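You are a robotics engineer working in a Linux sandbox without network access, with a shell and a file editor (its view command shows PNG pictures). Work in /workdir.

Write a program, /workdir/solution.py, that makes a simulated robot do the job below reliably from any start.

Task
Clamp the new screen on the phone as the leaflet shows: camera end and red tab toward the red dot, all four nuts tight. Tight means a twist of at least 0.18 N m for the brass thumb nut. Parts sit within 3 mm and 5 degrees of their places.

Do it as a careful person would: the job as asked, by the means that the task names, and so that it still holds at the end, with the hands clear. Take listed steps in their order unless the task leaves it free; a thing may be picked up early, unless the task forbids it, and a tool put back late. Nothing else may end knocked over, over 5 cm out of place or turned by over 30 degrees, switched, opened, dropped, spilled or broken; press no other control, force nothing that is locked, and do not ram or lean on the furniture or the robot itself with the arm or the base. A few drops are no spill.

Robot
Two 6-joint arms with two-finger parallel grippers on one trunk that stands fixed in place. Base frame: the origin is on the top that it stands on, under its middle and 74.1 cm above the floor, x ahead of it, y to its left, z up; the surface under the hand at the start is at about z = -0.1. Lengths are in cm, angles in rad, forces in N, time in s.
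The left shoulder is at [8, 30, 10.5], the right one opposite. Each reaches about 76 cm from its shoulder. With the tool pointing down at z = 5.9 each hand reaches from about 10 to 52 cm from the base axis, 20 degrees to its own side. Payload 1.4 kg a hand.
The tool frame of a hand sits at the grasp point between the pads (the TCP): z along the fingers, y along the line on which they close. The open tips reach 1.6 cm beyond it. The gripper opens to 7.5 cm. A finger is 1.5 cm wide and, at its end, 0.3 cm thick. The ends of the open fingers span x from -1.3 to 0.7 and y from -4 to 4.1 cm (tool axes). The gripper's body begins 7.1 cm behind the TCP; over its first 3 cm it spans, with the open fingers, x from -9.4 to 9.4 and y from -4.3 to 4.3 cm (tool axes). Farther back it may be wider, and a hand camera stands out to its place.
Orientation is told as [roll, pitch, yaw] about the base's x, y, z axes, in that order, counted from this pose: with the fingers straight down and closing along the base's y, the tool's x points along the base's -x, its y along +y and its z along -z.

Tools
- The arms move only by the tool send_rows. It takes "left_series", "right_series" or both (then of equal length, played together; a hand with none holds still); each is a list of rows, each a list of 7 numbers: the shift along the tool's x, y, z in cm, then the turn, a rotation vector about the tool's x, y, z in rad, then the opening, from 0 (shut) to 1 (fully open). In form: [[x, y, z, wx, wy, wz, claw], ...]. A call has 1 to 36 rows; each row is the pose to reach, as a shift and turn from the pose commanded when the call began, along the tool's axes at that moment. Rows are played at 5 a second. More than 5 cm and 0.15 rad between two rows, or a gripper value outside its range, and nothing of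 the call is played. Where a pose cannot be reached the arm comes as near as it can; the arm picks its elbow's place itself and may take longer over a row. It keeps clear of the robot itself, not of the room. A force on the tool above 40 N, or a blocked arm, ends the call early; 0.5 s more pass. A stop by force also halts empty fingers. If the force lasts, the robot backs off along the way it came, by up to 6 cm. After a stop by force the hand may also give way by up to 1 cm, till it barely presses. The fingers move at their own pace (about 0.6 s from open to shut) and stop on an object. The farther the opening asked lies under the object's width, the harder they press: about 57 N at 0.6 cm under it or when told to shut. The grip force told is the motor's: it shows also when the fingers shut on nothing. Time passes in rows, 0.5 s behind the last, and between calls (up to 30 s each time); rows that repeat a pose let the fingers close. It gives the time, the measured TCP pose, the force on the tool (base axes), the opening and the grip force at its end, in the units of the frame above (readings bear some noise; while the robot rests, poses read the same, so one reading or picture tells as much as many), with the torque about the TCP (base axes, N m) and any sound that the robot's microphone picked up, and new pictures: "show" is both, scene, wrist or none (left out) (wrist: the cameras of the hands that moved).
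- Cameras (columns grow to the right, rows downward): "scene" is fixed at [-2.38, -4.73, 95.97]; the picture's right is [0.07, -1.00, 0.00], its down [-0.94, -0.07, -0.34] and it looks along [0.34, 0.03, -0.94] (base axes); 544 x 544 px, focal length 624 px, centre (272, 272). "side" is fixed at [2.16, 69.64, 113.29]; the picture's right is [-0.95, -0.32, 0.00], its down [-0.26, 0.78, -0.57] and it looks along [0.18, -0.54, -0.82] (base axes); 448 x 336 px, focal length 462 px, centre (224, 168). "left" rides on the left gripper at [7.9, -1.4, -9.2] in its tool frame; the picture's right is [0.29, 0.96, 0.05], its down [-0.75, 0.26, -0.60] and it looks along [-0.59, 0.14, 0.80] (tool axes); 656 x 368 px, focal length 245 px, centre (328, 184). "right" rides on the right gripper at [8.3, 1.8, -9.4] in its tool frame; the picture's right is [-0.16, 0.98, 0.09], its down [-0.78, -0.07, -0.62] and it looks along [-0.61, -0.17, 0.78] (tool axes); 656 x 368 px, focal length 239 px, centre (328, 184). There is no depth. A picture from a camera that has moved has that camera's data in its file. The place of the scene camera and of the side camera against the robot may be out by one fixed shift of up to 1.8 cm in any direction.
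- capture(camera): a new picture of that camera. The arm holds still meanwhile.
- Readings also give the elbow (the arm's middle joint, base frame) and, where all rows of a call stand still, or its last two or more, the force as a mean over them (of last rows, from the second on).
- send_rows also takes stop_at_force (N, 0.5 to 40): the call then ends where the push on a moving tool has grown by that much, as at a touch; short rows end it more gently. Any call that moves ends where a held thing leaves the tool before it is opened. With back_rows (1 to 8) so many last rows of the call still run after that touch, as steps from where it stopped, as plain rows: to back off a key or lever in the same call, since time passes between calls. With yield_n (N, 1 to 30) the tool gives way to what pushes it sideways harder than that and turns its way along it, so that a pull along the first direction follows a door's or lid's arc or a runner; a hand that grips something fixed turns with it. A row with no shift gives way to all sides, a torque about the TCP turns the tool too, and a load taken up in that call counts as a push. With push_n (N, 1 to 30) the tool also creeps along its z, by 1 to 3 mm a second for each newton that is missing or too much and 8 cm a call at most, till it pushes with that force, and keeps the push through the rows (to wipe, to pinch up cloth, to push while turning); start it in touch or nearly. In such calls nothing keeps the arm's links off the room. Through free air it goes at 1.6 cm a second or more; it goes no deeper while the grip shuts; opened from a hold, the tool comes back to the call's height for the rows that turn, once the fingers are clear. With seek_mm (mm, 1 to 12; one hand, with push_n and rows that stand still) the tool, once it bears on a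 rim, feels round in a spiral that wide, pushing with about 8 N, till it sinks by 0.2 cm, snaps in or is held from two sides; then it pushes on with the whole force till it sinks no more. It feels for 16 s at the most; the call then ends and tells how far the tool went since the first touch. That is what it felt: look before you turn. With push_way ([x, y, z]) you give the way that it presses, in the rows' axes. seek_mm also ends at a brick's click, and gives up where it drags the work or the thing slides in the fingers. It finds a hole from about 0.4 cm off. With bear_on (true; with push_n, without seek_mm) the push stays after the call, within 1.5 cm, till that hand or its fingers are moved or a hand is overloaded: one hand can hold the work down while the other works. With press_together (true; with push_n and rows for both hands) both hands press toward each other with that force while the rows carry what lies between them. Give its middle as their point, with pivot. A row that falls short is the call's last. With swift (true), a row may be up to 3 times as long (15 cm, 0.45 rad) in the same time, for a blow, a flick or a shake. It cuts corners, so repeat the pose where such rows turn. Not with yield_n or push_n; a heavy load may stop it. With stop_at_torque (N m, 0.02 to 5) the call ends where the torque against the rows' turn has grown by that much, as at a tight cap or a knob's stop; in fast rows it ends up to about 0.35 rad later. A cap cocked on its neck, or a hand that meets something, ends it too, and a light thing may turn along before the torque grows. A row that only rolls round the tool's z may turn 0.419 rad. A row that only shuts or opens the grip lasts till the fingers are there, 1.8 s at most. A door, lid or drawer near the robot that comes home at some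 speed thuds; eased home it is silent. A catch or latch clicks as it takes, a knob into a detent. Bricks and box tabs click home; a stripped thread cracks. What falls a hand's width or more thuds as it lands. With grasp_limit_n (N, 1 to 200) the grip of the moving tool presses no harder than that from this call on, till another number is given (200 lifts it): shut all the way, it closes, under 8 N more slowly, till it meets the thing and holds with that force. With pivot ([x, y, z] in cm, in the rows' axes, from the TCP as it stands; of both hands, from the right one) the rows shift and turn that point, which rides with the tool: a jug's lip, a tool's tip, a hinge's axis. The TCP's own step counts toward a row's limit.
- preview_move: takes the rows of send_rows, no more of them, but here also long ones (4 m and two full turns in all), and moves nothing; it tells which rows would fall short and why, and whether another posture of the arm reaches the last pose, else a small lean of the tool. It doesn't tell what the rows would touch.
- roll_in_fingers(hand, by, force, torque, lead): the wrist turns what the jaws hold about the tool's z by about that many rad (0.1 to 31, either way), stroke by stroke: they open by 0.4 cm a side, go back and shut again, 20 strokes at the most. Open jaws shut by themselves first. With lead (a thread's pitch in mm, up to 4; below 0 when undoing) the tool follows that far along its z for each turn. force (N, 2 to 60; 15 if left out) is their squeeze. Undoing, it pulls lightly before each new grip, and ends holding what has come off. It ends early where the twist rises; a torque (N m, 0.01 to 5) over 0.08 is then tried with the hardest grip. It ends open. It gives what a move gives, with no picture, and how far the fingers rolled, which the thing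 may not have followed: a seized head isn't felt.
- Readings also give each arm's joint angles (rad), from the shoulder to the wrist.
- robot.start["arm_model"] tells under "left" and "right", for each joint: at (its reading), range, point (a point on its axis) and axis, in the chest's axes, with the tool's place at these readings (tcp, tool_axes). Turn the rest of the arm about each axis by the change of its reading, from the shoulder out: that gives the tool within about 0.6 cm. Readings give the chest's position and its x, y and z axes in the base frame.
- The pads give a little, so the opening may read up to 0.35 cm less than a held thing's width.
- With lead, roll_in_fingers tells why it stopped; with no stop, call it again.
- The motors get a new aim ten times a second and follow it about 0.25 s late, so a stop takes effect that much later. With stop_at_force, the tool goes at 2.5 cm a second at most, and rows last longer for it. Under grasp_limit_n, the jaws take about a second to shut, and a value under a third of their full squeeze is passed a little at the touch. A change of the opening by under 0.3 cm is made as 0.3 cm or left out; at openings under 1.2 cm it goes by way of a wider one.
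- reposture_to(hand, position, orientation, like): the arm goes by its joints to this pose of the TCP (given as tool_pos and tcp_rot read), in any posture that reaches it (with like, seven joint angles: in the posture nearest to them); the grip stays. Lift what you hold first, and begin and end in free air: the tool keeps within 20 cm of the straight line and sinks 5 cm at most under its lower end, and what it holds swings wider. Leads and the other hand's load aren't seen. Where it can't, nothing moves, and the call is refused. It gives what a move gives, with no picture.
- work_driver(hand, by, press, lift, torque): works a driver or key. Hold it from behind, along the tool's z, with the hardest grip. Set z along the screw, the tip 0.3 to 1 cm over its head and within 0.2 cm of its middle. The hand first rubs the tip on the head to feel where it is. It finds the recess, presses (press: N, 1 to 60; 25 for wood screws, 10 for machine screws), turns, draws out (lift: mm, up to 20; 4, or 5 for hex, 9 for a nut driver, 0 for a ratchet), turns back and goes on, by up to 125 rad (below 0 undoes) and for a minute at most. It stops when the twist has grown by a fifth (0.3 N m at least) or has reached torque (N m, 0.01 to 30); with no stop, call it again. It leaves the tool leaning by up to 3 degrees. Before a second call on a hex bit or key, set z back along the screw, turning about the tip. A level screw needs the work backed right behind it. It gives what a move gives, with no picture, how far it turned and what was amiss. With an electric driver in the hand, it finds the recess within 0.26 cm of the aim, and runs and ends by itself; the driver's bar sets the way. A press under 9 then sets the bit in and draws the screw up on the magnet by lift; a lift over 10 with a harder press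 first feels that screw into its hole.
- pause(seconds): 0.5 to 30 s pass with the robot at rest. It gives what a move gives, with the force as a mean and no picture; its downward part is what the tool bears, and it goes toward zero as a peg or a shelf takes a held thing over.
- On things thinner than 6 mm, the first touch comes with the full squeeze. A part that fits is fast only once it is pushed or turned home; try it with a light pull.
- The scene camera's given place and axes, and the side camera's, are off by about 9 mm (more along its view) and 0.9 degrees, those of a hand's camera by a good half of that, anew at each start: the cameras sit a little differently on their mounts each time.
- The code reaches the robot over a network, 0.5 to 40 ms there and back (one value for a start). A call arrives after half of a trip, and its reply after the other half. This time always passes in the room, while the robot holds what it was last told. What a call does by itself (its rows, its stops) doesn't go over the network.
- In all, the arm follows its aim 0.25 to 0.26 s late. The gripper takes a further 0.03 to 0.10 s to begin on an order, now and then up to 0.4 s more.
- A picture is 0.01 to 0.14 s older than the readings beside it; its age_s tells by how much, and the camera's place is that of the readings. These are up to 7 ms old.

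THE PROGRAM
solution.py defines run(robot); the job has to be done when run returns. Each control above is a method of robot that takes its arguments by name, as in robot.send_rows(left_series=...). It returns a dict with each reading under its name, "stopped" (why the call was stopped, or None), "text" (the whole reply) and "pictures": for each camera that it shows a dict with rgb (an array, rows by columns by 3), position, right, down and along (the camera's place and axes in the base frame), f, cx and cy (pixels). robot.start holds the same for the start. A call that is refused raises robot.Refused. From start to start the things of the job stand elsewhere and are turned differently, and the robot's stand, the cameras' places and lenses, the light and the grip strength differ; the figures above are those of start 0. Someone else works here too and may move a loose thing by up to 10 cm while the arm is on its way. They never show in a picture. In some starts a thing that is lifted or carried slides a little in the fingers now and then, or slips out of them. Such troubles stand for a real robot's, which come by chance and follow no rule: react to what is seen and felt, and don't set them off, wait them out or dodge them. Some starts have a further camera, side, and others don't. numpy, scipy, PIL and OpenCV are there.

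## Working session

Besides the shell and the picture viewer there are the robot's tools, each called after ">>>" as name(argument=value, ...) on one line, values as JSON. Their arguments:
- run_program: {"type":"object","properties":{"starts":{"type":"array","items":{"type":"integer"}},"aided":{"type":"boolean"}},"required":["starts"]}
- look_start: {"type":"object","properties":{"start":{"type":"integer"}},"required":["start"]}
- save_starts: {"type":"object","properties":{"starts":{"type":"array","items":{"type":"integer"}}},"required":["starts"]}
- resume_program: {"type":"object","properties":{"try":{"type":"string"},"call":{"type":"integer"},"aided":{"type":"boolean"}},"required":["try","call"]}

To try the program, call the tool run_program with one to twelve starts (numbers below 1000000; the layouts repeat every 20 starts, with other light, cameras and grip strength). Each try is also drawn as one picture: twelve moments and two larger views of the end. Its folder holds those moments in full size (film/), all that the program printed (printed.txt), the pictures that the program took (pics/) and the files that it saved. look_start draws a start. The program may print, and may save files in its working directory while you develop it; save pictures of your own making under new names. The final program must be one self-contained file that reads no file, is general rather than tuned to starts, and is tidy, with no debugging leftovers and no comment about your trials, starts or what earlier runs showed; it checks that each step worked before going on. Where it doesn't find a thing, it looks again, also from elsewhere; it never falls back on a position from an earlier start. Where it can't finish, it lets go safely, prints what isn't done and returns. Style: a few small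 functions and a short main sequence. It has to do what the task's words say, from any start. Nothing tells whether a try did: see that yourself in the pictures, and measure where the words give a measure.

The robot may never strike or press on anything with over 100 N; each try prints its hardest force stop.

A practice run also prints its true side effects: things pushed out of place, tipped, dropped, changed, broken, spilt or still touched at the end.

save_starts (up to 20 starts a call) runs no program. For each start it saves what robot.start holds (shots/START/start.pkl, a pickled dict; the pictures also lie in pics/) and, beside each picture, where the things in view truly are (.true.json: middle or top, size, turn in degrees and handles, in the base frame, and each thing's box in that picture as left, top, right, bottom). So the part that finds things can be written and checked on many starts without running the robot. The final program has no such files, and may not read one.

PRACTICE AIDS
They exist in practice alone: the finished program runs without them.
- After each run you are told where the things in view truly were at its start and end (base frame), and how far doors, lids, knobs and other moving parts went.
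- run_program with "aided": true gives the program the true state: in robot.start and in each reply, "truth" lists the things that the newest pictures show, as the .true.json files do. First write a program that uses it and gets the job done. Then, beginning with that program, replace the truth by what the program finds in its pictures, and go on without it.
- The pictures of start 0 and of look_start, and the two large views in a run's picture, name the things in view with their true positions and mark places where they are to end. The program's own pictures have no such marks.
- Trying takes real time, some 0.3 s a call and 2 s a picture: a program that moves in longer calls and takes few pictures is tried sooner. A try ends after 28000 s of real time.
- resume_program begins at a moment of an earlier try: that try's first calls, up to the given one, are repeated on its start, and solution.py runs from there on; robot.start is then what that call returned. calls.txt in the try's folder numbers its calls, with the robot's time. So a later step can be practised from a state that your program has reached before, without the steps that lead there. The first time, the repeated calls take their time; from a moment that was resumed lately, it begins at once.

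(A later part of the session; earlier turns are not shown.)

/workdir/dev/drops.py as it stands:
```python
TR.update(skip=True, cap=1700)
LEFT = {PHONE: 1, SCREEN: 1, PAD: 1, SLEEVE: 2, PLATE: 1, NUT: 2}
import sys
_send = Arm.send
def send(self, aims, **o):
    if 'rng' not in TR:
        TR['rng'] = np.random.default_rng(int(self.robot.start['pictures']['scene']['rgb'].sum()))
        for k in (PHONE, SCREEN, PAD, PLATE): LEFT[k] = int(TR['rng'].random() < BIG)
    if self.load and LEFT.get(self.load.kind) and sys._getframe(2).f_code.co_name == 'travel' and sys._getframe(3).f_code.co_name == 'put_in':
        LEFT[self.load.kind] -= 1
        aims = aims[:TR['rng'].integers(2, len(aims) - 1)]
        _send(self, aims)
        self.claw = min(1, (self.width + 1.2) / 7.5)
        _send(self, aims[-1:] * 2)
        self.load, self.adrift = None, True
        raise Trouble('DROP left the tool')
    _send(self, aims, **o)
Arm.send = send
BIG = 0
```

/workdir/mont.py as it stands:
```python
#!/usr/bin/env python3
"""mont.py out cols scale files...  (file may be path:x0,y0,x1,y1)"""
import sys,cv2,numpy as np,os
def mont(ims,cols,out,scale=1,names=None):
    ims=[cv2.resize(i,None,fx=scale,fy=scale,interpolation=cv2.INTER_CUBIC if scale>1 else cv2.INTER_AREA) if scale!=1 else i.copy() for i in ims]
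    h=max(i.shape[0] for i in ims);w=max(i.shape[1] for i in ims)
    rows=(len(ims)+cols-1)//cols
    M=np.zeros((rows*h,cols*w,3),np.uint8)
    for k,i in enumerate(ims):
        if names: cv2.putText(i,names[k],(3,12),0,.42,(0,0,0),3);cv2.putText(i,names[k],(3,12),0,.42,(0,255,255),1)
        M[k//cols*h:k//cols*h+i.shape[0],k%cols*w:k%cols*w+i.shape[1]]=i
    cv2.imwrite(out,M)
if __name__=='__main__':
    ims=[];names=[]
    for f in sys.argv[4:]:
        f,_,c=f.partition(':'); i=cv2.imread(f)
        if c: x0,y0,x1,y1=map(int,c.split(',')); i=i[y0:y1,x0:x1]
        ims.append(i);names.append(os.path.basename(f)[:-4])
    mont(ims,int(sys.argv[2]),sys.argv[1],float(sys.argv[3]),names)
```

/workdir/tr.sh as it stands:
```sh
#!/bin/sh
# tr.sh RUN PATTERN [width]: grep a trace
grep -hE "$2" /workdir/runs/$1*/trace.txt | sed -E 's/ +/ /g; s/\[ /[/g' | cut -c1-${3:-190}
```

>>> run_program(starts=[62,63,65,67,68,71], aided=true)

```text
start 62: the program crashed; ended at 1705 s after 1066 calls; force stops 0; side effects: sp nut was dropped, not set down; picture: runs/028_start62/film.png
truly, at the start (base frame, cm): press base middle [22.5, 12.9, 2.3], turned 6.0 degrees; screenless phone middle [33.2, 26.7, 1.0], turned 163.0 degrees; red-tabbed screen middle [32.8, 39.0, 0.8], turned -178.0 degrees; orange press pad middle [46.8, 29.2, -0.3], turned -94.0 degrees; press plate middle [43.4, 7.3, 0.9], turned -92.0 degrees; white stop sleeve middle [30.8, -0.5, 0.6], turned 125.0 degrees; white stop sleeve middle [26.7, -15.9, 0.6], turned -115.0 degrees; white stop sleeve middle [39.1, -21.2, 0.6], turned -179.0 degrees; white stop sleeve middle [22.3, -3.2, 0.6], turned -42.0 degrees; brass thumb nut middle [15.8, -20.6, -0.1], turned 10.0 degrees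; brass thumb nut middle [38.2, -9.8, -0.1], turned 55.0 degrees; brass thumb nut middle [45.8, -8.6, -0.1], turned 93.0 degrees; brass thumb nut middle [52.0, -15.0, -0.1], turned 40.0 degrees; torch block middle [40.4, 55.8, -0.1], turned -162.0 degrees; screen press leaflet middle [62.7, 9.3, 12.4], turned -95.0 degrees; green button middle [43.5, 58.9, -0.4], turned -111.0 degrees
truly, at the end (base frame, cm): press base middle [22.5, 12.9, 2.3], turned 6.0 degrees; screenless phone middle [22.5, 13.0, 1.7], turned 6.0 degrees; red-tabbed screen middle [22.5, 12.9, 2.2], turned 6.0 degrees; orange press pad middle [22.5, 12.8, 2.9], turned -174.0 degrees; press plate middle [22.4, 13.0, 5.2], turned 5.0 degrees; white stop sleeve middle [16.6, 17.4, 2.1], turned -106.0 degrees; white stop sleeve middle [17.6, 7.5, 2.1], turned -125.0 degrees; brass thumb nut middle [15.8, -13.7, -0.1], turned 59.0 degrees; brass thumb nut middle [27.4, 18.4, 5.8], turned 55.0 degrees; brass thumb nut middle [16.6, 17.4, 5.8], turned 32.0 degrees; corner guard middle [30.7, 51.7, 0.2], turned -89.0 degrees; screen press leaflet middle [62.7, 9.3, 12.4], turned -95.0 degrees
ROP left the tool.
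Trying again: DROP left the tool.
Trying again: the sleeve does not lie in its seat.
Trying again: DROP left the tool.
Trying again: DROP left the tool.
Trying again: the nut is not where it was.
Trying again: the nut is not where it was.
Trying again: the nut is not where it was.
Trying again: the nut is not where it was.
Trying again: the nut is not where it was.
Trying again: the nut does not go in.
Trying again: the nut is not where it was.
Trying again: the nut is not where it was.
Trying again: the nut is not where it was.
Trying again: the nut is not where it was.
Trying again: the nut is not where it was.
Trying again: the nut is not where it was.
Trying again: the nut is not where it was.
Trying again: the nut lies on another face.
Trying again: the upturned nut lies on another face.
Trying again: the nut is not where it was.
Trying again: the nut is not where it was.
Trying again: no nut is to be seen.
Trying again: no nut is to be seen.
Trying again: no nut is to be seen.
Trying again: no nut is to be seen.
Traceback (most recent call last):
  File "solution.py", line 1325, in run
    persist(room, bring, kind)
    ~~~~~~~^^^^^^^^^^^^^^^^^^^
  File "solution.py", line 1309, in persist
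    if step(room, *arguments):
       ~~~~^^^^^^^^^^^^^^^^^^
  File "solution.py", line 1200, in bring
    kind, pose = find(room, kind)
                 ~~~~^^^^^^^^^^^^
  File "solution.py", line 871, in find
    for count, (photo, *area) in enumerate(views(room)):
                                 ~~~~~~~~~^^^^^^^^^^^^^
  File "solution.py", line 864, in views
    travel(room, arm, tool)
    ~~~~~~^^^^^^^^^^^^^^^^^
  File "solution.py", line 844, in travel
    arm.move(first, *detour, last, goal)
    ~~~~~~~~^^^^^^^^^^^^^^^^^^^^^^^^^^^^
  File "solution.py", line 605, in move
    self.send(aims + aims[-1:])
    ~~~~~~~~~^^^^^^^^^^^^^^^^^^
  File "solution.py", line 1390, in send
    _send(self, aims, **o)
    ~~~~~^^^^^^^^^^^^^^^^^
  File "solution.py", line 569, in send
    trace_move(self)  #DEV
    ~~~~~~~~~~^^^^^^
  File "solution.py", line 1341, in trace_move
    if TR['t'] > TR.get('cap', 2600): raise SystemError('dev time cap')
                                      ^^^^^^^^^^^^^^^^^^^^^^^^^^^^^^^^^
SystemError: dev time cap

start 63: the program ran to its end; ended at 923 s after 676 calls; force stops 0; side effects: none; picture: runs/028_start63/film.png
truly, at the start (base frame, cm): press base middle [26.0, 5.3, 2.8], turned 3.0 degrees; screenless phone middle [31.1, 18.4, 1.6], turned 167.0 degrees; red-tabbed screen middle [31.8, 27.7, 1.4], turned 178.0 degrees; orange press pad middle [41.6, 29.5, 0.3], turned -89.0 degrees; press plate middle [44.8, 3.3, 1.4], turned -88.0 degrees; white stop sleeve middle [44.4, -7.7, 1.1], turned 171.0 degrees; white stop sleeve middle [42.9, 14.9, 1.1], turned 130.0 degrees; white stop sleeve middle [25.5, -16.9, 1.1], turned -153.0 degrees; white stop sleeve middle [39.0, -23.2, 1.1], turned -105.0 degrees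; brass thumb nut middle [12.0, -17.7, 0.4], turned 29.0 degrees; brass thumb nut middle [20.2, 16.1, 0.4], turned 121.0 degrees; brass thumb nut middle [32.7, -7.5, 0.4], turned 79.0 degrees; brass thumb nut middle [26.5, -6.4, 0.4], turned -107.0 degrees; green button middle [37.0, 45.4, 0.2], turned -40.0 degrees; torch block middle [44.3, 45.2, 0.5], turned 149.0 degrees; charge gauge middle [32.1, 45.9, 1.1], turned -91.0 degrees
truly, at the end (base frame, cm): press base middle [26.0, 5.3, 2.8], turned 3.0 degrees; screenless phone middle [26.0, 5.3, 2.3], turned 3.0 degrees; red-tabbed screen middle [26.0, 5.3, 2.8], turned 3.0 degrees; orange press pad middle [26.1, 5.4, 3.4], turned 3.0 degrees; press plate middle [26.0, 5.4, 5.7], turned 3.0 degrees; white stop sleeve middle [31.0, 10.5, 2.6], turned 49.0 degrees; white stop sleeve middle [20.3, 9.9, 2.6], turned -128.0 degrees; brass thumb nut middle [20.9, 0.1, 6.4], turned -65.0 degrees; brass thumb nut middle [20.3, 9.9, 6.4], turned -62.0 degrees; brass thumb nut middle [31.6, 0.6, 6.4], turned -3.0 degrees; brass thumb nut middle [31.1, 10.5, 6.4], turned 168.0 degrees; corner guard middle [26.7, 49.2, 0.7], turned -60.0 degrees; corner guard middle [21.4, 56.2, 0.7], turned -77.0 degrees; corner guard middle [27.4, 43.6, 0.7], turned -47.0 degrees; charge gauge middle [32.1, 45.9, 1.1], turned -91.0 degrees; charging board middle [32.3, 57.0, 1.6], turned -91.0 degrees
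Trying again: DROP left the tool.
Trying again: DROP left the tool.
Trying again: the sleeve is not where it was.
Trying again: the sleeve is not held well.
Trying again: the sleeve does not lie in its seat.
Trying again: DROP left the tool.
Trying again: the nut lies on another face.
Trying again: the nut on its rim lies on another face.
Trying again: DROP left the tool.
Trying again: the nut is not where it was.
The screen is clamped and all four nuts are tight.

start 65: the program ran to its end; ended at 609 s after 420 calls; force stops 0; side effects: none; picture: runs/028_start65/film.png
truly, at the start (base frame, cm): press base middle [24.9, 3.8, 2.2], turned 16.0 degrees; screenless phone middle [24.4, 22.9, 1.2], turned -178.0 degrees; red-tabbed screen middle [20.0, 30.7, 1.0], turned -163.0 degrees; orange press pad middle [35.2, 30.2, -0.1], turned -67.0 degrees; press plate middle [42.8, 6.2, 1.0], turned -78.0 degrees; white stop sleeve middle [25.7, -28.3, 0.7], turned -138.0 degrees; white stop sleeve middle [40.4, 17.7, 0.7], turned -92.0 degrees; white stop sleeve middle [39.6, -15.4, 0.7], turned -94.0 degrees; white stop sleeve middle [48.3, -18.2, 0.7], turned 38.0 degrees; brass thumb nut middle [40.5, -22.7, 0.0], turned -53.0 degrees; brass thumb nut middle [19.7, -11.9, 0.0], turned 107.0 degrees; brass thumb nut middle [12.2, -4.1, 0.0], turned 113.0 degrees; brass thumb nut middle [31.0, -4.6, 0.0], turned -174.0 degrees; screen press leaflet middle [59.0, 12.8, 11.7], turned -79.0 degrees; charge gauge middle [20.2, 46.8, 0.7], turned -78.0 degrees; lamp lens middle [38.1, 56.4, -0.1], turned -123.0 degrees
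truly, at the end (base frame, cm): press base middle [24.9, 3.8, 2.2], turned 16.0 degrees; screenless phone middle [24.9, 3.8, 1.7], turned 16.0 degrees; red-tabbed screen middle [25.0, 3.7, 2.2], turned 16.0 degrees; orange press pad middle [25.0, 3.7, 2.8], turned 16.0 degrees; press plate middle [42.8, 6.2, 1.0], turned -78.0 degrees; white stop sleeve middle [21.3, -4.6, 0.7], turned -146.0 degrees; white stop sleeve middle [28.5, 9.6, 2.1], turned 5.0 degrees; white stop sleeve middle [21.3, -2.1, 2.1], turned -10.0 degrees; white stop sleeve middle [18.9, 6.8, 2.1], turned 55.0 degrees; brass thumb nut middle [40.5, -22.7, 0.0], turned -53.0 degrees; brass thumb nut middle [19.7, -11.9, 0.0], turned 107.0 degrees; brass thumb nut middle [12.2, -4.1, 0.0], turned 113.0 degrees; brass thumb nut middle [31.0, -4.6, 0.0], turned -174.0 degrees; green button middle [25.3, 48.0, -0.2], turned -60.0 degrees; torch block middle [26.2, 52.2, 0.2], turned 161.0 degrees; corner guard middle [6.5, 43.8, 0.4], turned -26.0 degrees
Trying again: DROP left the tool.
Trying again: DROP left the tool.
Trying again: the sleeve is not held well.
Trying again: the sleeve is not held well.
Trying again: the sleeve is not held well.
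Trying again: the lying sleeve is not where it was.
Trying again: the lying sleeve is not where it was.
Trying again: the lying sleeve is not where it was.
Trying again: the lying sleeve is not where it was.
Trying again: the lying sleeve is not where it was.
Trying again: the lying sleeve is not where it was.
Trying again: the lying sleeve is not where it was.
Trying again: the left arm was stopped (out of reach).
Trying again: the left arm was stopped (out of reach).
Trying again: the left arm was stopped (out of reach).
Trying again: the left arm was stopped (out of reach).
Trying again: the left arm was stopped (out of reach).
Trying again: row 23 steps farther than a row can; nothing moved.
Trying again: the left arm was stopped (out of reach).
Not done: the left arm was stopped (out of reach).

start 67: the program ran to its end; ended at 519 s after 378 calls; force stops 0; side effects: none; picture: runs/028_start67/film.png
truly, at the start (base frame, cm): press base middle [29.5, -9.8, 2.4], turned 162.0 degrees; screenless phone middle [35.2, 19.0, 1.3], turned 157.0 degrees; red-tabbed screen middle [32.3, 30.0, 1.1], turned 179.0 degrees; orange press pad middle [48.2, 26.5, -0.1], turned -101.0 degrees; press plate middle [45.9, 2.5, 1.1], turned -100.0 degrees; white stop sleeve middle [23.8, -23.1, 0.8], turned -166.0 degrees; white stop sleeve middle [30.8, 3.5, 0.8], turned 14.0 degrees; white stop sleeve middle [21.6, 14.8, 0.8], turned -146.0 degrees; white stop sleeve middle [52.3, 13.6, 0.8], turned 144.0 degrees; brass thumb nut middle [41.9, -16.6, 0.1], turned 92.0 degrees; brass thumb nut middle [18.9, -25.8, 0.1], turned -142.0 degrees; brass thumb nut middle [37.8, -28.6, 0.1], turned 179.0 degrees; brass thumb nut middle [39.3, -21.6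, 0.1], turned -39.0 degrees; charge gauge middle [36.9, 46.0, 0.8], turned -95.0 degrees; corner guard middle [32.5, 44.9, 0.5], turned -120.0 degrees; green button middle [49.6, 44.1, -0.1], turned -100.0 degrees
truly, at the end (base frame, cm): press base middle [29.5, -9.8, 2.4], turned 162.0 degrees; screenless phone middle [29.5, -9.7, 1.8], turned 162.0 degrees; red-tabbed screen middle [29.4, -9.8, 2.3], turned 162.0 degrees; orange press pad middle [29.4, -9.6, 3.0], turned 162.0 degrees; press plate middle [45.9, 2.5, 1.1], turned -100.0 degrees; white stop sleeve middle [23.1, -12.6, 2.2], turned 132.0 degrees; white stop sleeve middle [32.8, -15.9, 2.2], turned -61.0 degrees; white stop sleeve middle [26.1, -3.7, 2.2], turned 108.0 degrees; white stop sleeve middle [47.9, 5.3, 1.2], turned -129.0 degrees; brass thumb nut middle [41.9, -16.6, 0.1], turned 92.0 degrees; brass thumb nut middle [18.9, -25.8, 0.1], turned -142.0 degrees; brass thumb nut middle [37.8, -28.6, 0.1], turned 179.0 degrees; brass thumb nut middle [39.3, -21.6, 0.1], turned -39.0 degrees; corner guard middle [23.4, 54.8, 0.5], turned -89.0 degrees; corner guard middle [32.5, 44.9, 0.5], turned -120.0 degrees; corner guard middle [32.2, 53.1, 0.5], turned -110.0 degrees
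Trying again: the left arm was stopped (stopped in row 4 (left hand): the held thing left the tool; the commanded pose is now the measured one).
Trying again: the left arm was stopped (stopped in row 10 (left hand): the held thing left the tool; the commanded pose is now the measured one).
Trying again: the left arm was stopped (stopped in row 4 (left hand): the held thing left the tool; the commanded pose is now the measured one).
Trying again: DROP left the tool.
Trying again: DROP left the tool.
Trying again: the lying sleeve is not where it was.
Trying again: the lying sleeve is not where it was.
Trying again: the lying sleeve is not where it was.
Trying again: the lying sleeve is not where it was.
Trying again: the lying sleeve is not where it was.
Trying again: the lying sleeve is not where it was.
Trying again: the lying sleeve is not where it was.
Trying again: neither arm can get at the lying sleeve.
Trying again: neither arm can get at the lying sleeve.
Trying again: neither arm can get at the lying sleeve.
Trying again: neither arm can get at the lying sleeve.
Trying again: neither arm can get at the lying sleeve.
Trying again: neither arm can get at the lying sleeve.
Trying again: neither arm can get at the lying sleeve.
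Not done: neither arm can get at the lying sleeve.

start 68: the program ran to its end; ended at 628 s after 443 calls; force stops 0; side effects: none; picture: runs/028_start68/film.png
truly, at the start (base frame, cm): press base middle [30.7, -4.3, 2.6], turned 94.0 degrees; screenless phone middle [27.1, 13.4, 1.6], turned -179.0 degrees; red-tabbed screen middle [28.3, 23.0, 1.4], turned -164.0 degrees; orange press pad middle [42.7, 19.4, 0.3], turned -85.0 degrees; press plate middle [43.7, 3.0, 1.3], turned -85.0 degrees; white stop sleeve middle [30.7, -28.7, 1.0], turned -103.0 degrees; white stop sleeve middle [10.6, 1.1, 1.0], turned -141.0 degrees; white stop sleeve middle [18.6, -13.8, 1.0], turned 56.0 degrees; white stop sleeve middle [29.9, -18.9, 1.0], turned -158.0 degrees; brass thumb nut middle [48.2, -25.2, 0.4], turned -89.0 degrees; brass thumb nut middle [13.0, -37.0, 0.4], turned 31.0 degrees; brass thumb nut middle [33.0, -39.1, 0.4], turned 7.0 degrees; brass thumb nut middle [31.8, -23.1, 0.4], turned -96.0 degrees; green button middle [37.2, 33.7, 0.3], turned -33.0 degrees; torch block middle [37.7, 39.2, 0.6], turned -152.0 degrees; charge gauge middle [26.2, 37.7, 1.2], turned -84.0 degrees
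truly, at the end (base frame, cm): press base middle [30.7, -4.3, 2.6], turned 94.0 degrees; screenless phone middle [30.7, -4.4, 2.0], turned 94.0 degrees; red-tabbed screen middle [30.7, -4.4, 2.5], turned 94.0 degrees; orange press pad middle [30.7, -4.4, 3.1], turned -86.0 degrees; press plate middle [43.7, 3.0, 1.3], turned -85.0 degrees; white stop sleeve middle [26.0, 0.1, 2.4], turned 5.0 degrees; white stop sleeve middle [26.6, -9.4, 2.4], turned -70.0 degrees; white stop sleeve middle [35.4, -8.8, 2.4], turned 47.0 degrees; white stop sleeve middle [33.1, -17.7, 0.5], turned 26.0 degrees; brass thumb nut middle [48.2, -25.2, 0.4], turned -89.0 degrees; brass thumb nut middle [13.0, -37.0, 0.4], turned 31.0 degrees; brass thumb nut middle [33.0, -39.1, 0.4], turned 7.0 degrees; brass thumb nut middle [31.8, -23.1, 0.4], turned -96.0 degrees; charging board middle [25.1, 49.0, 1.7], turned -84.0 degrees; corner guard middle [18.4, 42.3, 0.8], turned -85.0 degrees; red fuse middle [25.7, 43.1, 1.1], turned -84.0 degrees
Trying again: the left arm was stopped (stopped in row 13 (left hand): the held thing left the tool; the commanded pose is now the measured one).
Trying again: DROP left the tool.
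Trying again: DROP left the tool.
Trying again: the sleeve is not where it was.
Trying again: the sleeve does not lie in its seat.
Trying again: the lying sleeve is not where it was.
Trying again: the lying sleeve is not where it was.
Trying again: the lying sleeve is not where it was.
Trying again: the lying sleeve is not where it was.
Trying again: the lying sleeve is not where it was.
Trying again: the lying sleeve is not where it was.
Trying again: the lying sleeve is not where it was.
Trying again: the lying sleeve is not where it was.
Trying again: the lying sleeve is not where it was.
Trying again: the lying sleeve is not where it was.
Trying again: the lying sleeve is not where it was.
Trying again: the lying sleeve is not where it was.
Trying again: the lying sleeve is not where it was.
Trying again: the lying sleeve is not where it was.
Not done: the lying sleeve is not where it was.

start 71: the program ran to its end; ended at 486 s after 309 calls; force stops 0; side effects: none; picture: runs/028_start71/film.png
truly, at the start (base frame, cm): press base middle [23.0, -10.5, 2.2], turned -12.0 degrees; screenless phone middle [30.4, 11.1, 1.0], turned 167.0 degrees; red-tabbed screen middle [32.5, 18.7, 0.8], turned 173.0 degrees; orange press pad middle [48.0, 14.4, -0.3], turned -95.0 degrees; press plate middle [44.3, -5.9, 0.8], turned 84.0 degrees; white stop sleeve middle [39.4, -19.7, 0.5], turned 82.0 degrees; white stop sleeve middle [3.7, -15.4, 0.5], turned 46.0 degrees; white stop sleeve middle [36.2, -26.9, 0.5], turned -46.0 degrees; white stop sleeve middle [16.7, 4.9, 0.5], turned 141.0 degrees; brass thumb nut middle [36.4, -22.8, -0.2], turned -82.0 degrees; brass thumb nut middle [30.1, -26.3, -0.2], turned -172.0 degrees; brass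 thumb nut middle [31.2, -37.2, -0.2], turned 167.0 degrees; brass thumb nut middle [24.6, -27.7, -0.2], turned -152.0 degrees; charge gauge middle [34.8, 34.8, 0.6], turned -96.0 degrees; green button middle [48.2, 32.1, -0.4], turned -98.0 degrees; red fuse middle [35.4, 40.7, 0.6], turned -96.0 degrees
truly, at the end (base frame, cm): press base middle [23.0, -10.5, 2.2], turned -12.0 degrees; screenless phone middle [23.1, -10.6, 1.6], turned -12.0 degrees; red-tabbed screen middle [23.0, -10.5, 2.1], turned -12.0 degrees; orange press pad middle [23.0, -10.4, 2.8], turned 168.0 degrees; press plate middle [44.3, -5.9, 0.8], turned 84.0 degrees; white stop sleeve middle [27.1, -16.5, 2.0], turned -171.0 degrees; white stop sleeve middle [14.3, -10.0, 1.3], turned -178.0 degrees; white stop sleeve middle [18.9, -4.6, 2.0], turned -138.0 degrees; white stop sleeve middle [15.9, 3.4, -0.1], turned -2.0 degrees; brass thumb nut middle [36.4, -22.8, -0.2], turned -82.0 degrees; brass thumb nut middle [30.1, -26.3, -0.2], turned -172.0 degrees; brass thumb nut middle [31.2, -37.2, -0.2], turned 167.0 degrees; brass thumb nut middle [24.6, -27.7, -0.2], turned -152.0 degrees; corner guard middle [26.2, 47.0, 0.1], turned -59.0 degrees; corner guard middle [31.7, 38.9, 0.1], turned -75.0 degrees; charging board middle [36.1, 47.1, 1.2], turned -96.0 degrees
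Trying again: DROP left the tool.
Trying again: DROP left the tool.
Trying again: the lying sleeve is not where it was.
Trying again: the lying sleeve is not where it was.
Trying again: the lying sleeve is not where it was.
Trying again: the lying sleeve is not where it was.
Trying again: the lying sleeve is not held well.
Trying again: the lying sleeve is not where it was.
Trying again: the lying sleeve is not where it was.
Trying again: the lying sleeve is not where it was.
Trying again: the lying sleeve is not where it was.
Trying again: the lying sleeve is not where it was.
Trying again: the lying sleeve is not where it was.
Trying again: neither arm can get at the lying sleeve.
Trying again: neither arm can get at the lying sleeve.
Trying again: neither arm can get at the lying sleeve.
Not done: neither arm can get at the lying sleeve.
```

```bash
cd /workdir; for s in 68 71; do echo == $s; ./tr.sh 028_start$s 'lying|TROUBLE.*seat|SEATED sleeve' 200 | grep -v 'where it was' | head -24; done
```

```text
== 68
[202 272s] SEATED sleeve 0.554 52 [-0.17 0.21 -0.11] 0.003 [([26.6, -9.4, 2.4], -70.0, 0)]
[242 315s] SEATED sleeve 0.781 79 [-0.23 0.6 -0.96] 0.004 [([35.4, -8.8, 2.4], 47.0, 0)]
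[289 370s] SEATED sleeve 0.889 83 [-0.26 1.91 23.54] 0.007 [([25.9, 0.1, 4.9], 70.0, 0)]
[289 370s] TROUBLE the sleeve does not lie in its seat
[320 410s] SEATED sleeve 0.589 70 [-0.46 0.4 0.26] 0.003 [([26.0, 0.1, 2.4], 5.0, 0)]
[323 414s] sweep lying sleeve [(1.0, [32.4, -18.1]), (0.92, [44.5, 1.2]), (0.93, [44.3, 3.8]), (0.9, [32.1, -39.6]), (0.89, [47.9, -26.0]), (0.74, [31.2, -23.6])]
[324 414s] PLAN lying sleeve 9.561 right 0.68 ([32.4, -18.1], 29, 1.4) ([21.3, -29.9], 15, -0.1) None
[326 420s] see lying sleeve 0.359 47 [0.28, 0.36] [3.53 -4.18 -1.43 0.64 -10.96 171.3 ] [([33.1, -17.7, 0.5], 26.0, 90)]
[329 425s] sweep lying sleeve [(1.0, [32.4, -18.1]), (0.92, [44.5, 1.2]), (0.92, [44.3, 3.8]), (0.91, [32.1, -39.6]), (0.9, [47.9, -26.0]), (0.8, [31.2, -23.4]), (0.72, [5.7, -28.8])]
[330 425s] PLAN lying sleeve 11.561 right 0.68 ([32.4, -18.1], 29, 1.4) ([21.3, -29.9], 15, -0.1) None
[332 431s] see lying sleeve 0.401 49 [0.28, 0.4] [2.3 -3.67 -1.19 0.27 -11.94 172.38] [([33.1, -17.7, 0.5], 26.0, 90)]
[335 436s] sweep lying sleeve [(1.0, [32.4, -18.1]), (0.92, [44.5, 1.2]), (0.92, [44.3, 3.8]), (0.91, [32.1, -39.6]), (0.89, [47.9, -26.0]), (0.81, [31.2, -23.4])]
[336 436s] PLAN lying sleeve 13.561 right 0.68 ([32.4, -18.1], 29, 1.4) ([21.3, -29.9], 15, -0.1) None
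[338 442s] see lying sleeve 0.404 50 [0.25, 0.4] [2.86 -4.1 -1.22 0.2 -10.22 169.88] [([33.1, -17.7, 0.5], 26.0, 90)]
[341 447s] sweep lying sleeve [(1.0, [32.4, -18.1]), (0.91, [44.5, 1.2]), (0.92, [44.3, 3.8]), (0.91, [32.1, -39.6]), (0.9, [47.9, -26.0]), (0.81, [31.2, -23.4]), (0.71, [39.5, -44.3])]
[342 447s] PLAN lying sleeve 10.06 left 0.68 ([44.3, 3.8], 46, -0.6) ([39.7, 20.4], 35, 1.4) None
[344 454s] see lying sleeve 0.244 20 [0.12, 0.24] [-16.12 6.99 0.42 -0.21 -0.4 78.98] [([35.4, -8.8, 2.4], 47.0, 0)]
[347 460s] sweep lying sleeve [(1.0, [32.4, -18.1]), (0.92, [44.5, 1.2]), (0.91, [44.3, 3.8]), (0.91, [32.1, -39.6]), (0.9, [47.9, -26.0]), (0.81, [31.2, -23.4])]
[348 460s] PLAN lying sleeve 10.582 left 0.68 ([44.5, 1.2], 48, -1.1) ([39.6, 20.4], 35, 1.2) None
[350 467s] see lying sleeve 0.348 29 [0.21, 0.35] [-34.54 9.4 1.8 -0.15 1.8 79.61] [([35.4, -8.8, 2.4], 47.0, 0)]
[353 473s] sweep lying sleeve [(1.0, [32.4, -18.1]), (0.91, [44.5, 1.2]), (0.92, [44.3, 3.8]), (0.91, [32.1, -39.6]), (0.9, [47.9, -26.0]), (0.72, [31.2, -23.6])]
[354 473s] PLAN lying sleeve 12.06 left 0.68 ([44.3, 3.8], 46, -0.6) ([39.7, 20.4], 35, 1.4) None
[356 480s] see lying sleeve 0.23 23 [0.23, 0.21] [-5.34 8.17 0.02 0.39 2.59 -0. ] [([35.4, -8.8, 2.4], 47.0, 0)]
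[359 485s] sweep lying sleeve [(1.0, [32.4, -18.1]), (0.91, [44.5, 1.2]), (0.93, [44.3, 3.8]), (0.92, [32.1, -39.6]), (0.91, [47.9, -26.0]), (0.73, [31.2, -23.6])]
== 71
[184 261s] SEATED sleeve 0.496 54 [-0.53 -0.58 -1.59] 0.002 [([18.9, -4.6, 2.0], -138.0, 0)]
[226 308s] SEATED sleeve 0.668 71 [-0.06 -0.5 -1.25] 0.01 [([27.1, -16.5, 2.0], -171.0, 0)]
[229 313s] sweep lying sleeve [(1.0, [15.8, 3.7]), (0.98, [13.9, -10.0]), (0.92, [44.8, -7.6]), (0.92, [45.0, -4.7]), (0.84, [-0.6, 4.2]), (0.84, [30.8, -37.2]), (0.77, [-4.5, -0.3]), (0.83, [24.2, -2
[230 313s] PLAN lying sleeve 9.465 left 0.68 ([15.8, 3.7], 28, -0.5) ([27.4, 5.6], 32, 1.4) None
[232 323s] see lying sleeve 0.329 43 [0.16, 0.33] [5.29 1.98 -0.43 -0.07 -3.06 140.93] [([15.9, 3.4, -0.1], -2.0, 90)]
[235 330s] sweep lying sleeve [(1.0, [15.8, 3.7]), (0.99, [13.9, -10.0]), (0.91, [44.8, -7.6]), (0.94, [45.0, -4.7]), (0.82, [-0.6, 4.2]), (0.79, [31.0, -37.4]), (0.85, [24.2, -27.7]), (0.77, [-4.5, -
[236 330s] PLAN lying sleeve 11.465 left 0.68 ([15.8, 3.7], 28, -0.5) ([27.4, 5.6], 32, 1.4) None
[238 338s] see lying sleeve 0.23 26 [0.16, 0.23] [-11.15 0.81 0.15 -0.16 -0.74 98.01] [([15.9, 3.4, -0.1], -2.0, 90)]
[241 345s] sweep lying sleeve [(1.0, [15.8, 3.7]), (0.99, [13.9, -10.0]), (0.92, [44.8, -7.6]), (0.93, [45.0, -4.7]), (0.85, [-0.6, 4.2]), (0.78, [-4.5, -0.3]), (0.73, [9.2, -48.0]), (0.85, [31.0, -37
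[242 345s] PLAN lying sleeve 12.976 right 0.68 ([15.8, 3.7], 35, 0.1) ([28.6, 5.6], 42, 1.5) None
[244 351s] see lying sleeve 0.377 39 [0.12, 0.38] [-19.43 -4.38 2.14 0.27 3.49 89.73] [([15.9, 3.4, -0.1], -2.0, 90)]
[247 356s] sweep lying sleeve [(1.0, [15.8, 3.7]), (0.99, [13.9, -10.0]), (0.91, [44.8, -7.6]), (0.93, [45.0, -4.7]), (0.83, [-0.6, 4.2]), (0.78, [-4.5, -0.3]), (0.8, [36.8, 47.7]), (0.75, [9.2, -48.0
[248 356s] PLAN lying sleeve 10.375 right 0.68 ([13.7, -9.7], 22, 0.7) ([15.2, 9.0], 40, -1.3) None
[250 364s] see lying sleeve 0.307 24 [0.1, 0.31] [-32.39 8.47 1.54 -0.22 -3.67 -8.33] [([14.3, -10.0, 1.3], -178.0, 90)]
[253 369s] sweep lying sleeve [(1.0, [15.8, 3.7]), (0.99, [13.9, -10.0]), (0.91, [44.8, -7.6]), (0.94, [45.0, -4.7]), (0.84, [-0.6, 4.2]), (0.8, [-4.5, -0.3]), (0.73, [9.2, -48.0]), (0.84, [30.8, -37.
[254 369s] PLAN lying sleeve 11.229 left 0.68 ([13.7, -9.7], 40, 0.2) ([15.3, 9.3], 23, 0.7) None
[256 378s] see lying sleeve 0.458 35 [0.13, 0.46] [-7.95 -5.02 -0.34 -0.13 -9.25 -196.7 ] [([14.3, -10.0, 1.3], -178.0, 90)]
[258 380s] see lying sleeve 0.442 47 [0.13, 0.44] [8.43 1.86 1.67 1.39 -5.76 -82.08] [([14.3, -10.0, 1.3], -178.0, 90)]
[264 391s] TROUBLE the lying sleeve is not held well
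[268 398s] sweep lying sleeve [(1.0, [15.8, 3.7]), (0.99, [13.9, -10.0]), (0.92, [44.8, -7.6]), (0.93, [45.0, -4.7]), (0.87, [-0.6, 4.2]), (0.74, [9.2, -48.0]), (0.79, [-4.5, -0.3]), (0.85, [31.0, -37
[269 398s] PLAN lying sleeve 12.375 right 0.68 ([13.7, -9.7], 22, 0.7) ([15.2, 9.0], 40, -1.3) None
[271 406s] see lying sleeve 0.258 22 [0.15, 0.26] [-32.78 7.06 1.2 -0.23 -2.88 39.89] [([14.3, -10.0, 1.3], -178.0, 90)]
[274 412s] sweep lying sleeve [(1.0, [15.8, 3.7]), (1.0, [13.9, -10.0]), (0.92, [44.8, -7.6]), (0.93, [45.0, -4.7]), (0.85, [-0.6, 4.2]), (0.79, [-4.5, -0.3]), (0.8, [36.8, 47.7]), (0.85, [30.8, -37.2
[275 412s] PLAN lying sleeve 13.229 left 0.68 ([13.7, -9.7], 40, 0.2) ([15.3, 9.3], 23, 0.7) None
```

```bash
cd /workdir && ./mont.py v/a.png 2 0.6 runs/028_start68/dbg/0326_r.jpg runs/028_start71/dbg/0232_l.jpg runs/028_start71/dbg/0244_r.jpg runs/028_start71/dbg/0256_l.jpg
```

```text
(no output)
```

View /workdir/v/a.png

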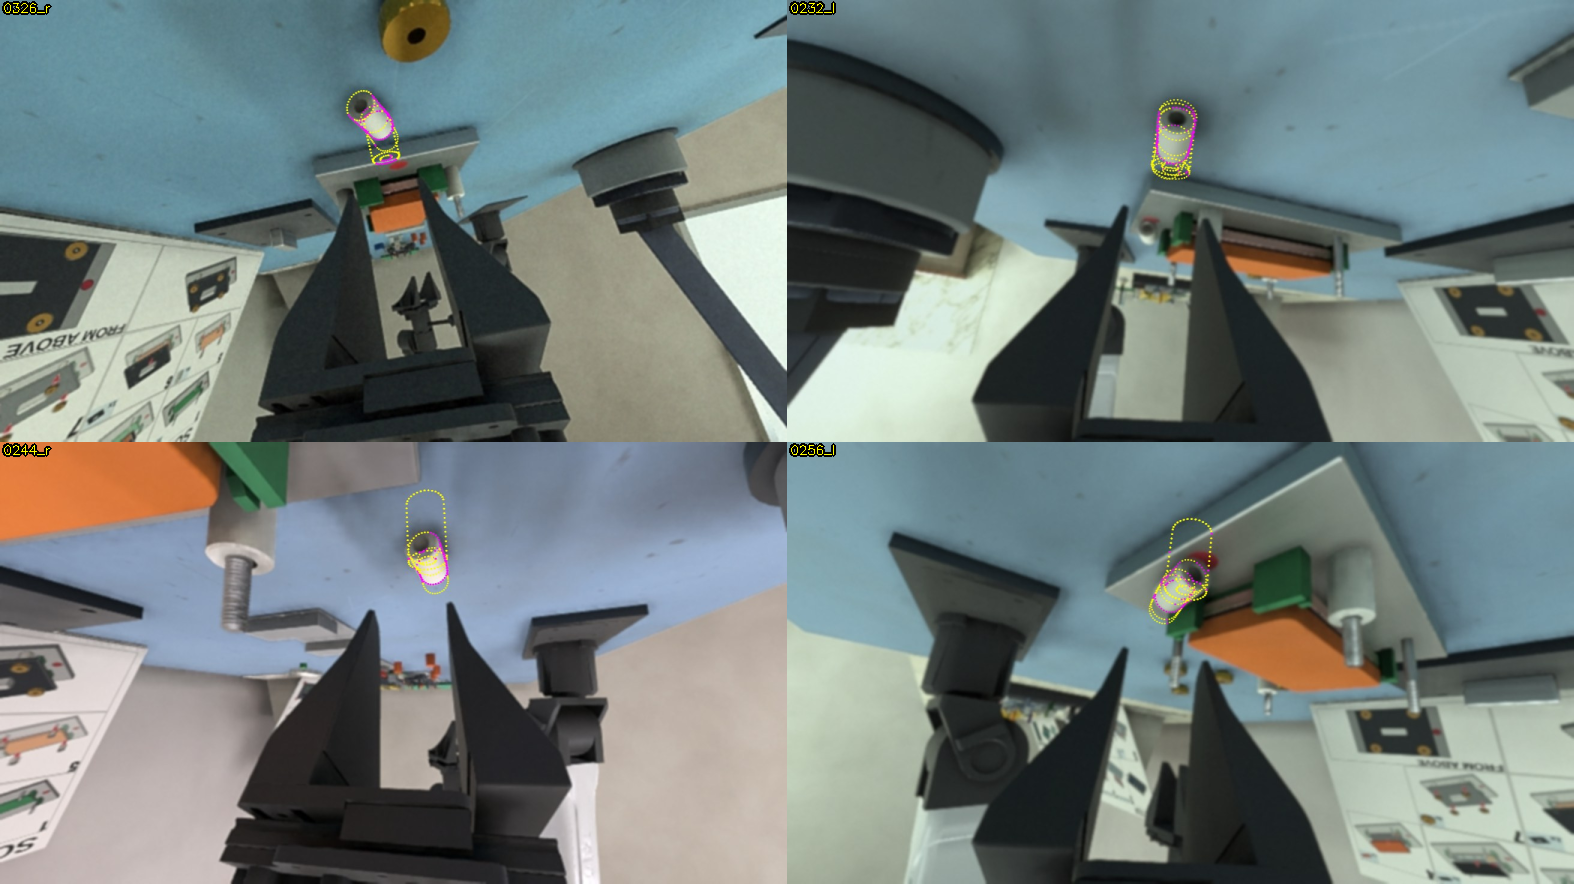

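```bash
cd /workdir && for s in 65 67; do echo == $s; ./tr.sh 028_start$s 'sweep (lying )?sleeve|PLAN (lying )?sleeve|see (lying )?sleeve|TROUBLE|SEATED sleeve|  held|bench' 175 | awk '/DROP/{f=1} f' | grep -v 'where it was' | awk '/ held /&&!/TROUBLE/{h=$0;next} /not held/{print h} {print}' | awk '!/sweep/ || !s[$3$4$5$6]++' | head -34; done
```

```text
== 65
[115 166s] TROUBLE DROP left the tool
[121 174s] sweep sleeve [(1.0, [41.4, 17.8]), (1.0, [40.3, -15.4]), (1.0, [49.0, -18.2]), (0.8, [21.9, -4.6])]
[121 174s] PLAN sleeve 0.328 left 0 ([41.4, 17.8], 37, -0.1) ([19.8, 6.9], 27, -1.5) (-5.029, 4.623, 0)
[123 180s] see sleeve 0.954 86 [0.95, 0.32] [7.87 -6.94 1.23 7.33 4.96 -0. ] [([40.4, 17.7, 0.7], -92.0, 0)]
[125 182s] see sleeve 0.885 83 [0.88, 0.3] [-0.87 0.37 0.7 8.39 2.82 -0. ] [([40.4, 17.7, 0.7], -92.0, 0)]
[130 188s] bench 0.164 0.357
[139 198s] TROUBLE DROP left the tool
[145 207s] sweep sleeve [(1.0, [40.3, -15.4]), (1.0, [49.0, -18.2]), (0.93, [31.8, 12.8]), (0.8, [21.9, -4.6])]
[145 207s] PLAN sleeve 0.447 right 0 ([40.3, -15.4], 37, -0.0) ([22.0, -2.1], 32, 1.2) (-5.029, -4.623, 0)
[147 212s] see sleeve 0.942 86 [0.94, 0.22] [-6.66 -7.38 -1.46 -8.09 -2.14 -0. ] [([39.6, -15.4, 0.7], -94.0, 0)]
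[149 214s] see sleeve 0.819 79 [0.82, 0.28] [-1.18 -0.04 -0.94 -6.57 4.83 0. ] [([39.6, -15.4, 0.7], -94.0, 0)]
[155 221s] bench -0.013 -0.253
[182 250s] SEATED sleeve 0.595 66 [-0.53 -0.41 -0.57] 0.001 [([21.3, -2.1, 2.1], -10.0, 0)]
[183 250s] sweep sleeve [(1.0, [48.9, -18.2]), (0.8, [21.9, -4.6])]
[183 250s] PLAN sleeve 1.052 right 0 ([48.9, -18.2], 45, -0.7) ([19.7, 6.8], 39, -1.4) (-5.029, 4.623, 0)
[185 258s] see sleeve 0.897 82 [0.9, 0.25] [-1.37 -12.27 -1.6 -8.15 -7.67 -0. ] [([48.3, -18.2, 0.7], 38.0, 0)]
[187 260s] see sleeve 0.859 81 [0.86, 0.31] [0.78 -0.46 -1.49 -9.85 -10.1 0. ] [([48.3, -18.2, 0.7], 38.0, 0)]
[191 265s] bench -0.124 -0.434
[224 300s] SEATED sleeve 0.572 69 [0.13 0.22 -0.39] 0.005 [([18.9, 6.8, 2.1], 55.0, 0)]
[225 300s] sweep sleeve [(0.75, [21.9, -4.6])]
[225 300s] PLAN sleeve 9.882 left 0 ([31.8, 12.8], 31, -0.2) ([29.5, 9.1], 31, -1.4) (5.029, 4.623, 0)
[228 310s] see sleeve 0.972 87 [0.97, 0.33] [7.12 -2.59 1. 1.8 5.78 0. ] [([30.9, 12.7, 0.7], -143.0, 0)]
[230 312s] see sleeve 0.91 84 [0.91, 0.29] [-0.52 -0.85 0.95 0.8 5.8 0. ] [([30.9, 12.7, 0.7], -143.0, 0)]
[233 316s] bench 1.437 1.561
[241 324s] held 0.061 4 [0.2 0.61 0. -0.05 0.02 -0. ] 0.0 [([30.9, 12.6, 0.7], -142.0, 0)]
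[241 324s] TROUBLE the sleeve is not held well
[244 330s] sweep sleeve [(0.96, [31.7, 12.8]), (0.75, [21.9, -4.6])]
[244 330s] PLAN sleeve 11.163 left 0 ([31.7, 12.8], 31, 1.8) ([29.5, 9.1], 31, -1.4) (5.029, 4.623, 0)
[246 335s] see sleeve 0.772 77 [0.77, 0.37] [-5.65 -6.32 0.23 -0.96 1.02 -0. ] [([30.9, 12.6, 0.7], -142.0, 0)]
[248 337s] see sleeve 0.752 73 [0.75, 0.19] [-0.39 0.5 0.8 -0.64 -0.62 0. ] [([30.9, 12.6, 0.7], -142.0, 0)]
[251 341s] bench 1.305 1.408
[257 347s] held 0.16 13 [0.86 0.85 0. -0.1 0.12 -0. ] 0.0 [([30.9, 12.6, 0.7], -142.0, 0)]
[257 347s] TROUBLE the sleeve is not held well
[261 352s] PLAN sleeve 11.922 right 0.2 ([31.7, 12.8], 50, 0.9) ([25.0, 15.0], 49, 0.0) None
== 67
[178 248s] TROUBLE DROP left the tool
[184 256s] sweep sleeve [(1.0, [44.9, 8.4]), (1.0, [21.8, 15.0]), (1.0, [30.9, 3.7]), (1.0, [23.7, -22.8])]
[184 256s] PLAN sleeve 1.054 left 0 ([44.9, 8.4], 44, -0.7) ([25.7, -3.3], 39, -1.2) (5.029, -4.623, 0)
[186 264s] see sleeve 0.64 71 [0.64, 0.3] [-6.75 -7.53 2.8 -1.8 27.8 -0.01] [([44.4, 8.1, 1.8], -174.0, 0)]
[188 266s] see sleeve 0.833 79 [0.83, 0.46] [-1.81 -0.91 4. -6.29 21.48 -0. ] [([44.4, 8.1, 1.8], -174.0, 0)]
[194 273s] bench 0.151 0.83
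[202 280s] TROUBLE DROP left the tool
[208 289s] sweep sleeve [(1.0, [21.8, 15.0]), (1.0, [30.9, 3.7]), (1.0, [23.7, -22.8])]
[208 289s] PLAN sleeve 0.537 left 0 ([21.8, 15.0], 22, -0.0) ([25.7, -3.3], 39, -1.6) (5.029, -4.623, 0)
[210 295s] see sleeve 0.794 80 [0.79, 0.25] [-9.38 -4.68 -0.32 0.82 6.17 -0. ] [([21.6, 14.8, 0.8], -146.0, 0)]
[212 298s] see sleeve 0.929 85 [0.93, 0.26] [-0.67 -0.74 0.55 1.75 9.1 -0. ] [([21.6, 14.8, 0.8], -146.0, 0)]
[218 304s] bench -0.052 -0.03
[244 333s] SEATED sleeve 0.583 53 [-0.27 0.04 -0.97] 0.004 [([26.1, -3.7, 2.2], 108.0, 0)]
[245 333s] sweep sleeve [(1.0, [23.7, -22.7]), (0.84, [30.9, 3.7])]
[245 333s] PLAN sleeve 0.382 right 0 ([23.7, -22.7], 19, 0.0) ([22.9, -12.2], 25, -1.5) (5.029, 4.623, 0)
[248 345s] see sleeve 0.954 86 [0.95, 0.24] [-0.72 -0.42 -0.01 -5.45 5.82 0. ] [([23.8, -23.1, 0.8], -166.0, 0)]
[250 347s] see sleeve 0.951 86 [0.95, 0.24] [-0.19 0.64 0.28 -1.55 2.4 -0. ] [([23.8, -23.1, 0.8], -166.0, 0)]
[255 353s] bench -0.044 -0.018
[283 382s] SEATED sleeve 0.523 47 [0.12 -0.14 -1.31] 0.002 [([23.1, -12.6, 2.2], 132.0, 0)]
[284 382s] sweep sleeve [(1.0, [30.9, 3.6])]
[284 382s] PLAN sleeve 0.571 right 0 ([30.9, 3.6], 42, -0.1) ([32.9, -15.2], 31, -1.2) (-5.029, 4.623, 0)
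[286 387s] see sleeve 0.952 85 [0.95, 0.28] [1.58 8.6 1.75 5.09 12.48 0. ] [([30.8, 3.5, 0.8], 14.0, 0)]
[288 389s] see sleeve 0.91 82 [0.91, 0.3] [-0.46 -0.28 1.12 4.3 2.26 -0. ] [([30.8, 3.5, 0.8], 14.0, 0)]
[293 395s] bench 0.059 0.346
[320 424s] SEATED sleeve 0.537 52 [0.41 0.4 -0.25] 0.004 [([32.8, -15.9, 2.2], -61.0, 0)]
[321 424s] sweep sleeve []
[323 427s] sweep lying sleeve [(0.96, [48.7, 5.5]), (0.92, [46.4, 1.4]), (0.9, [18.8, -25.7]), (0.85, [0.1, -3.7]), (0.72, [46.9, 3.7]), (0.86, [42.0, -16.5]), (0.75, [3.7, 0.
[324 427s] PLAN lying sleeve 10.458 left 0.68 ([48.7, 5.5], 49, -0.5) ([45.8, 20.3], 41, 1.5) None
[326 434s] see lying sleeve 0.147 13 [0.14, 0.15] [-13.54 3.71 0.37 -0.04 -1.3 41.6 ] [([47.9, 5.3, 1.2], -129.0, 90)]
[329 440s] sweep lying sleeve [(0.94, [48.7, 5.5]), (0.92, [46.4, 1.4]), (0.9, [18.8, -25.7]), (0.84, [-0.1, -3.7]), (0.73, [46.9, 3.7]), (0.87, [42.0, -16.5]), (0.71, [3.7, -
[330 440s] PLAN lying sleeve 12.458 left 0.68 ([48.7, 5.5], 49, -0.5) ([45.8, 20.3], 41, 1.5) None
[332 447s] see lying sleeve 0.201 19 [0.13, 0.2] [-8.96 24.44 -0.24 -0.69 -2.95 -164.25] [([47.9, 5.3, 1.2], -129.0, 90)]
[336 452s] PLAN lying sleeve 10.937 left 0.68 ([46.4, 1.4], 49, -1.3) ([30.5, 8.5], 33, 1.5) None
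[338 460s] see lying sleeve 0.267 23 [0.22, 0.27] [-21.71 17.09 0.83 -0.59 -1.96 31.79] [([47.9, 5.3, 1.2], -129.0, 90)]
```

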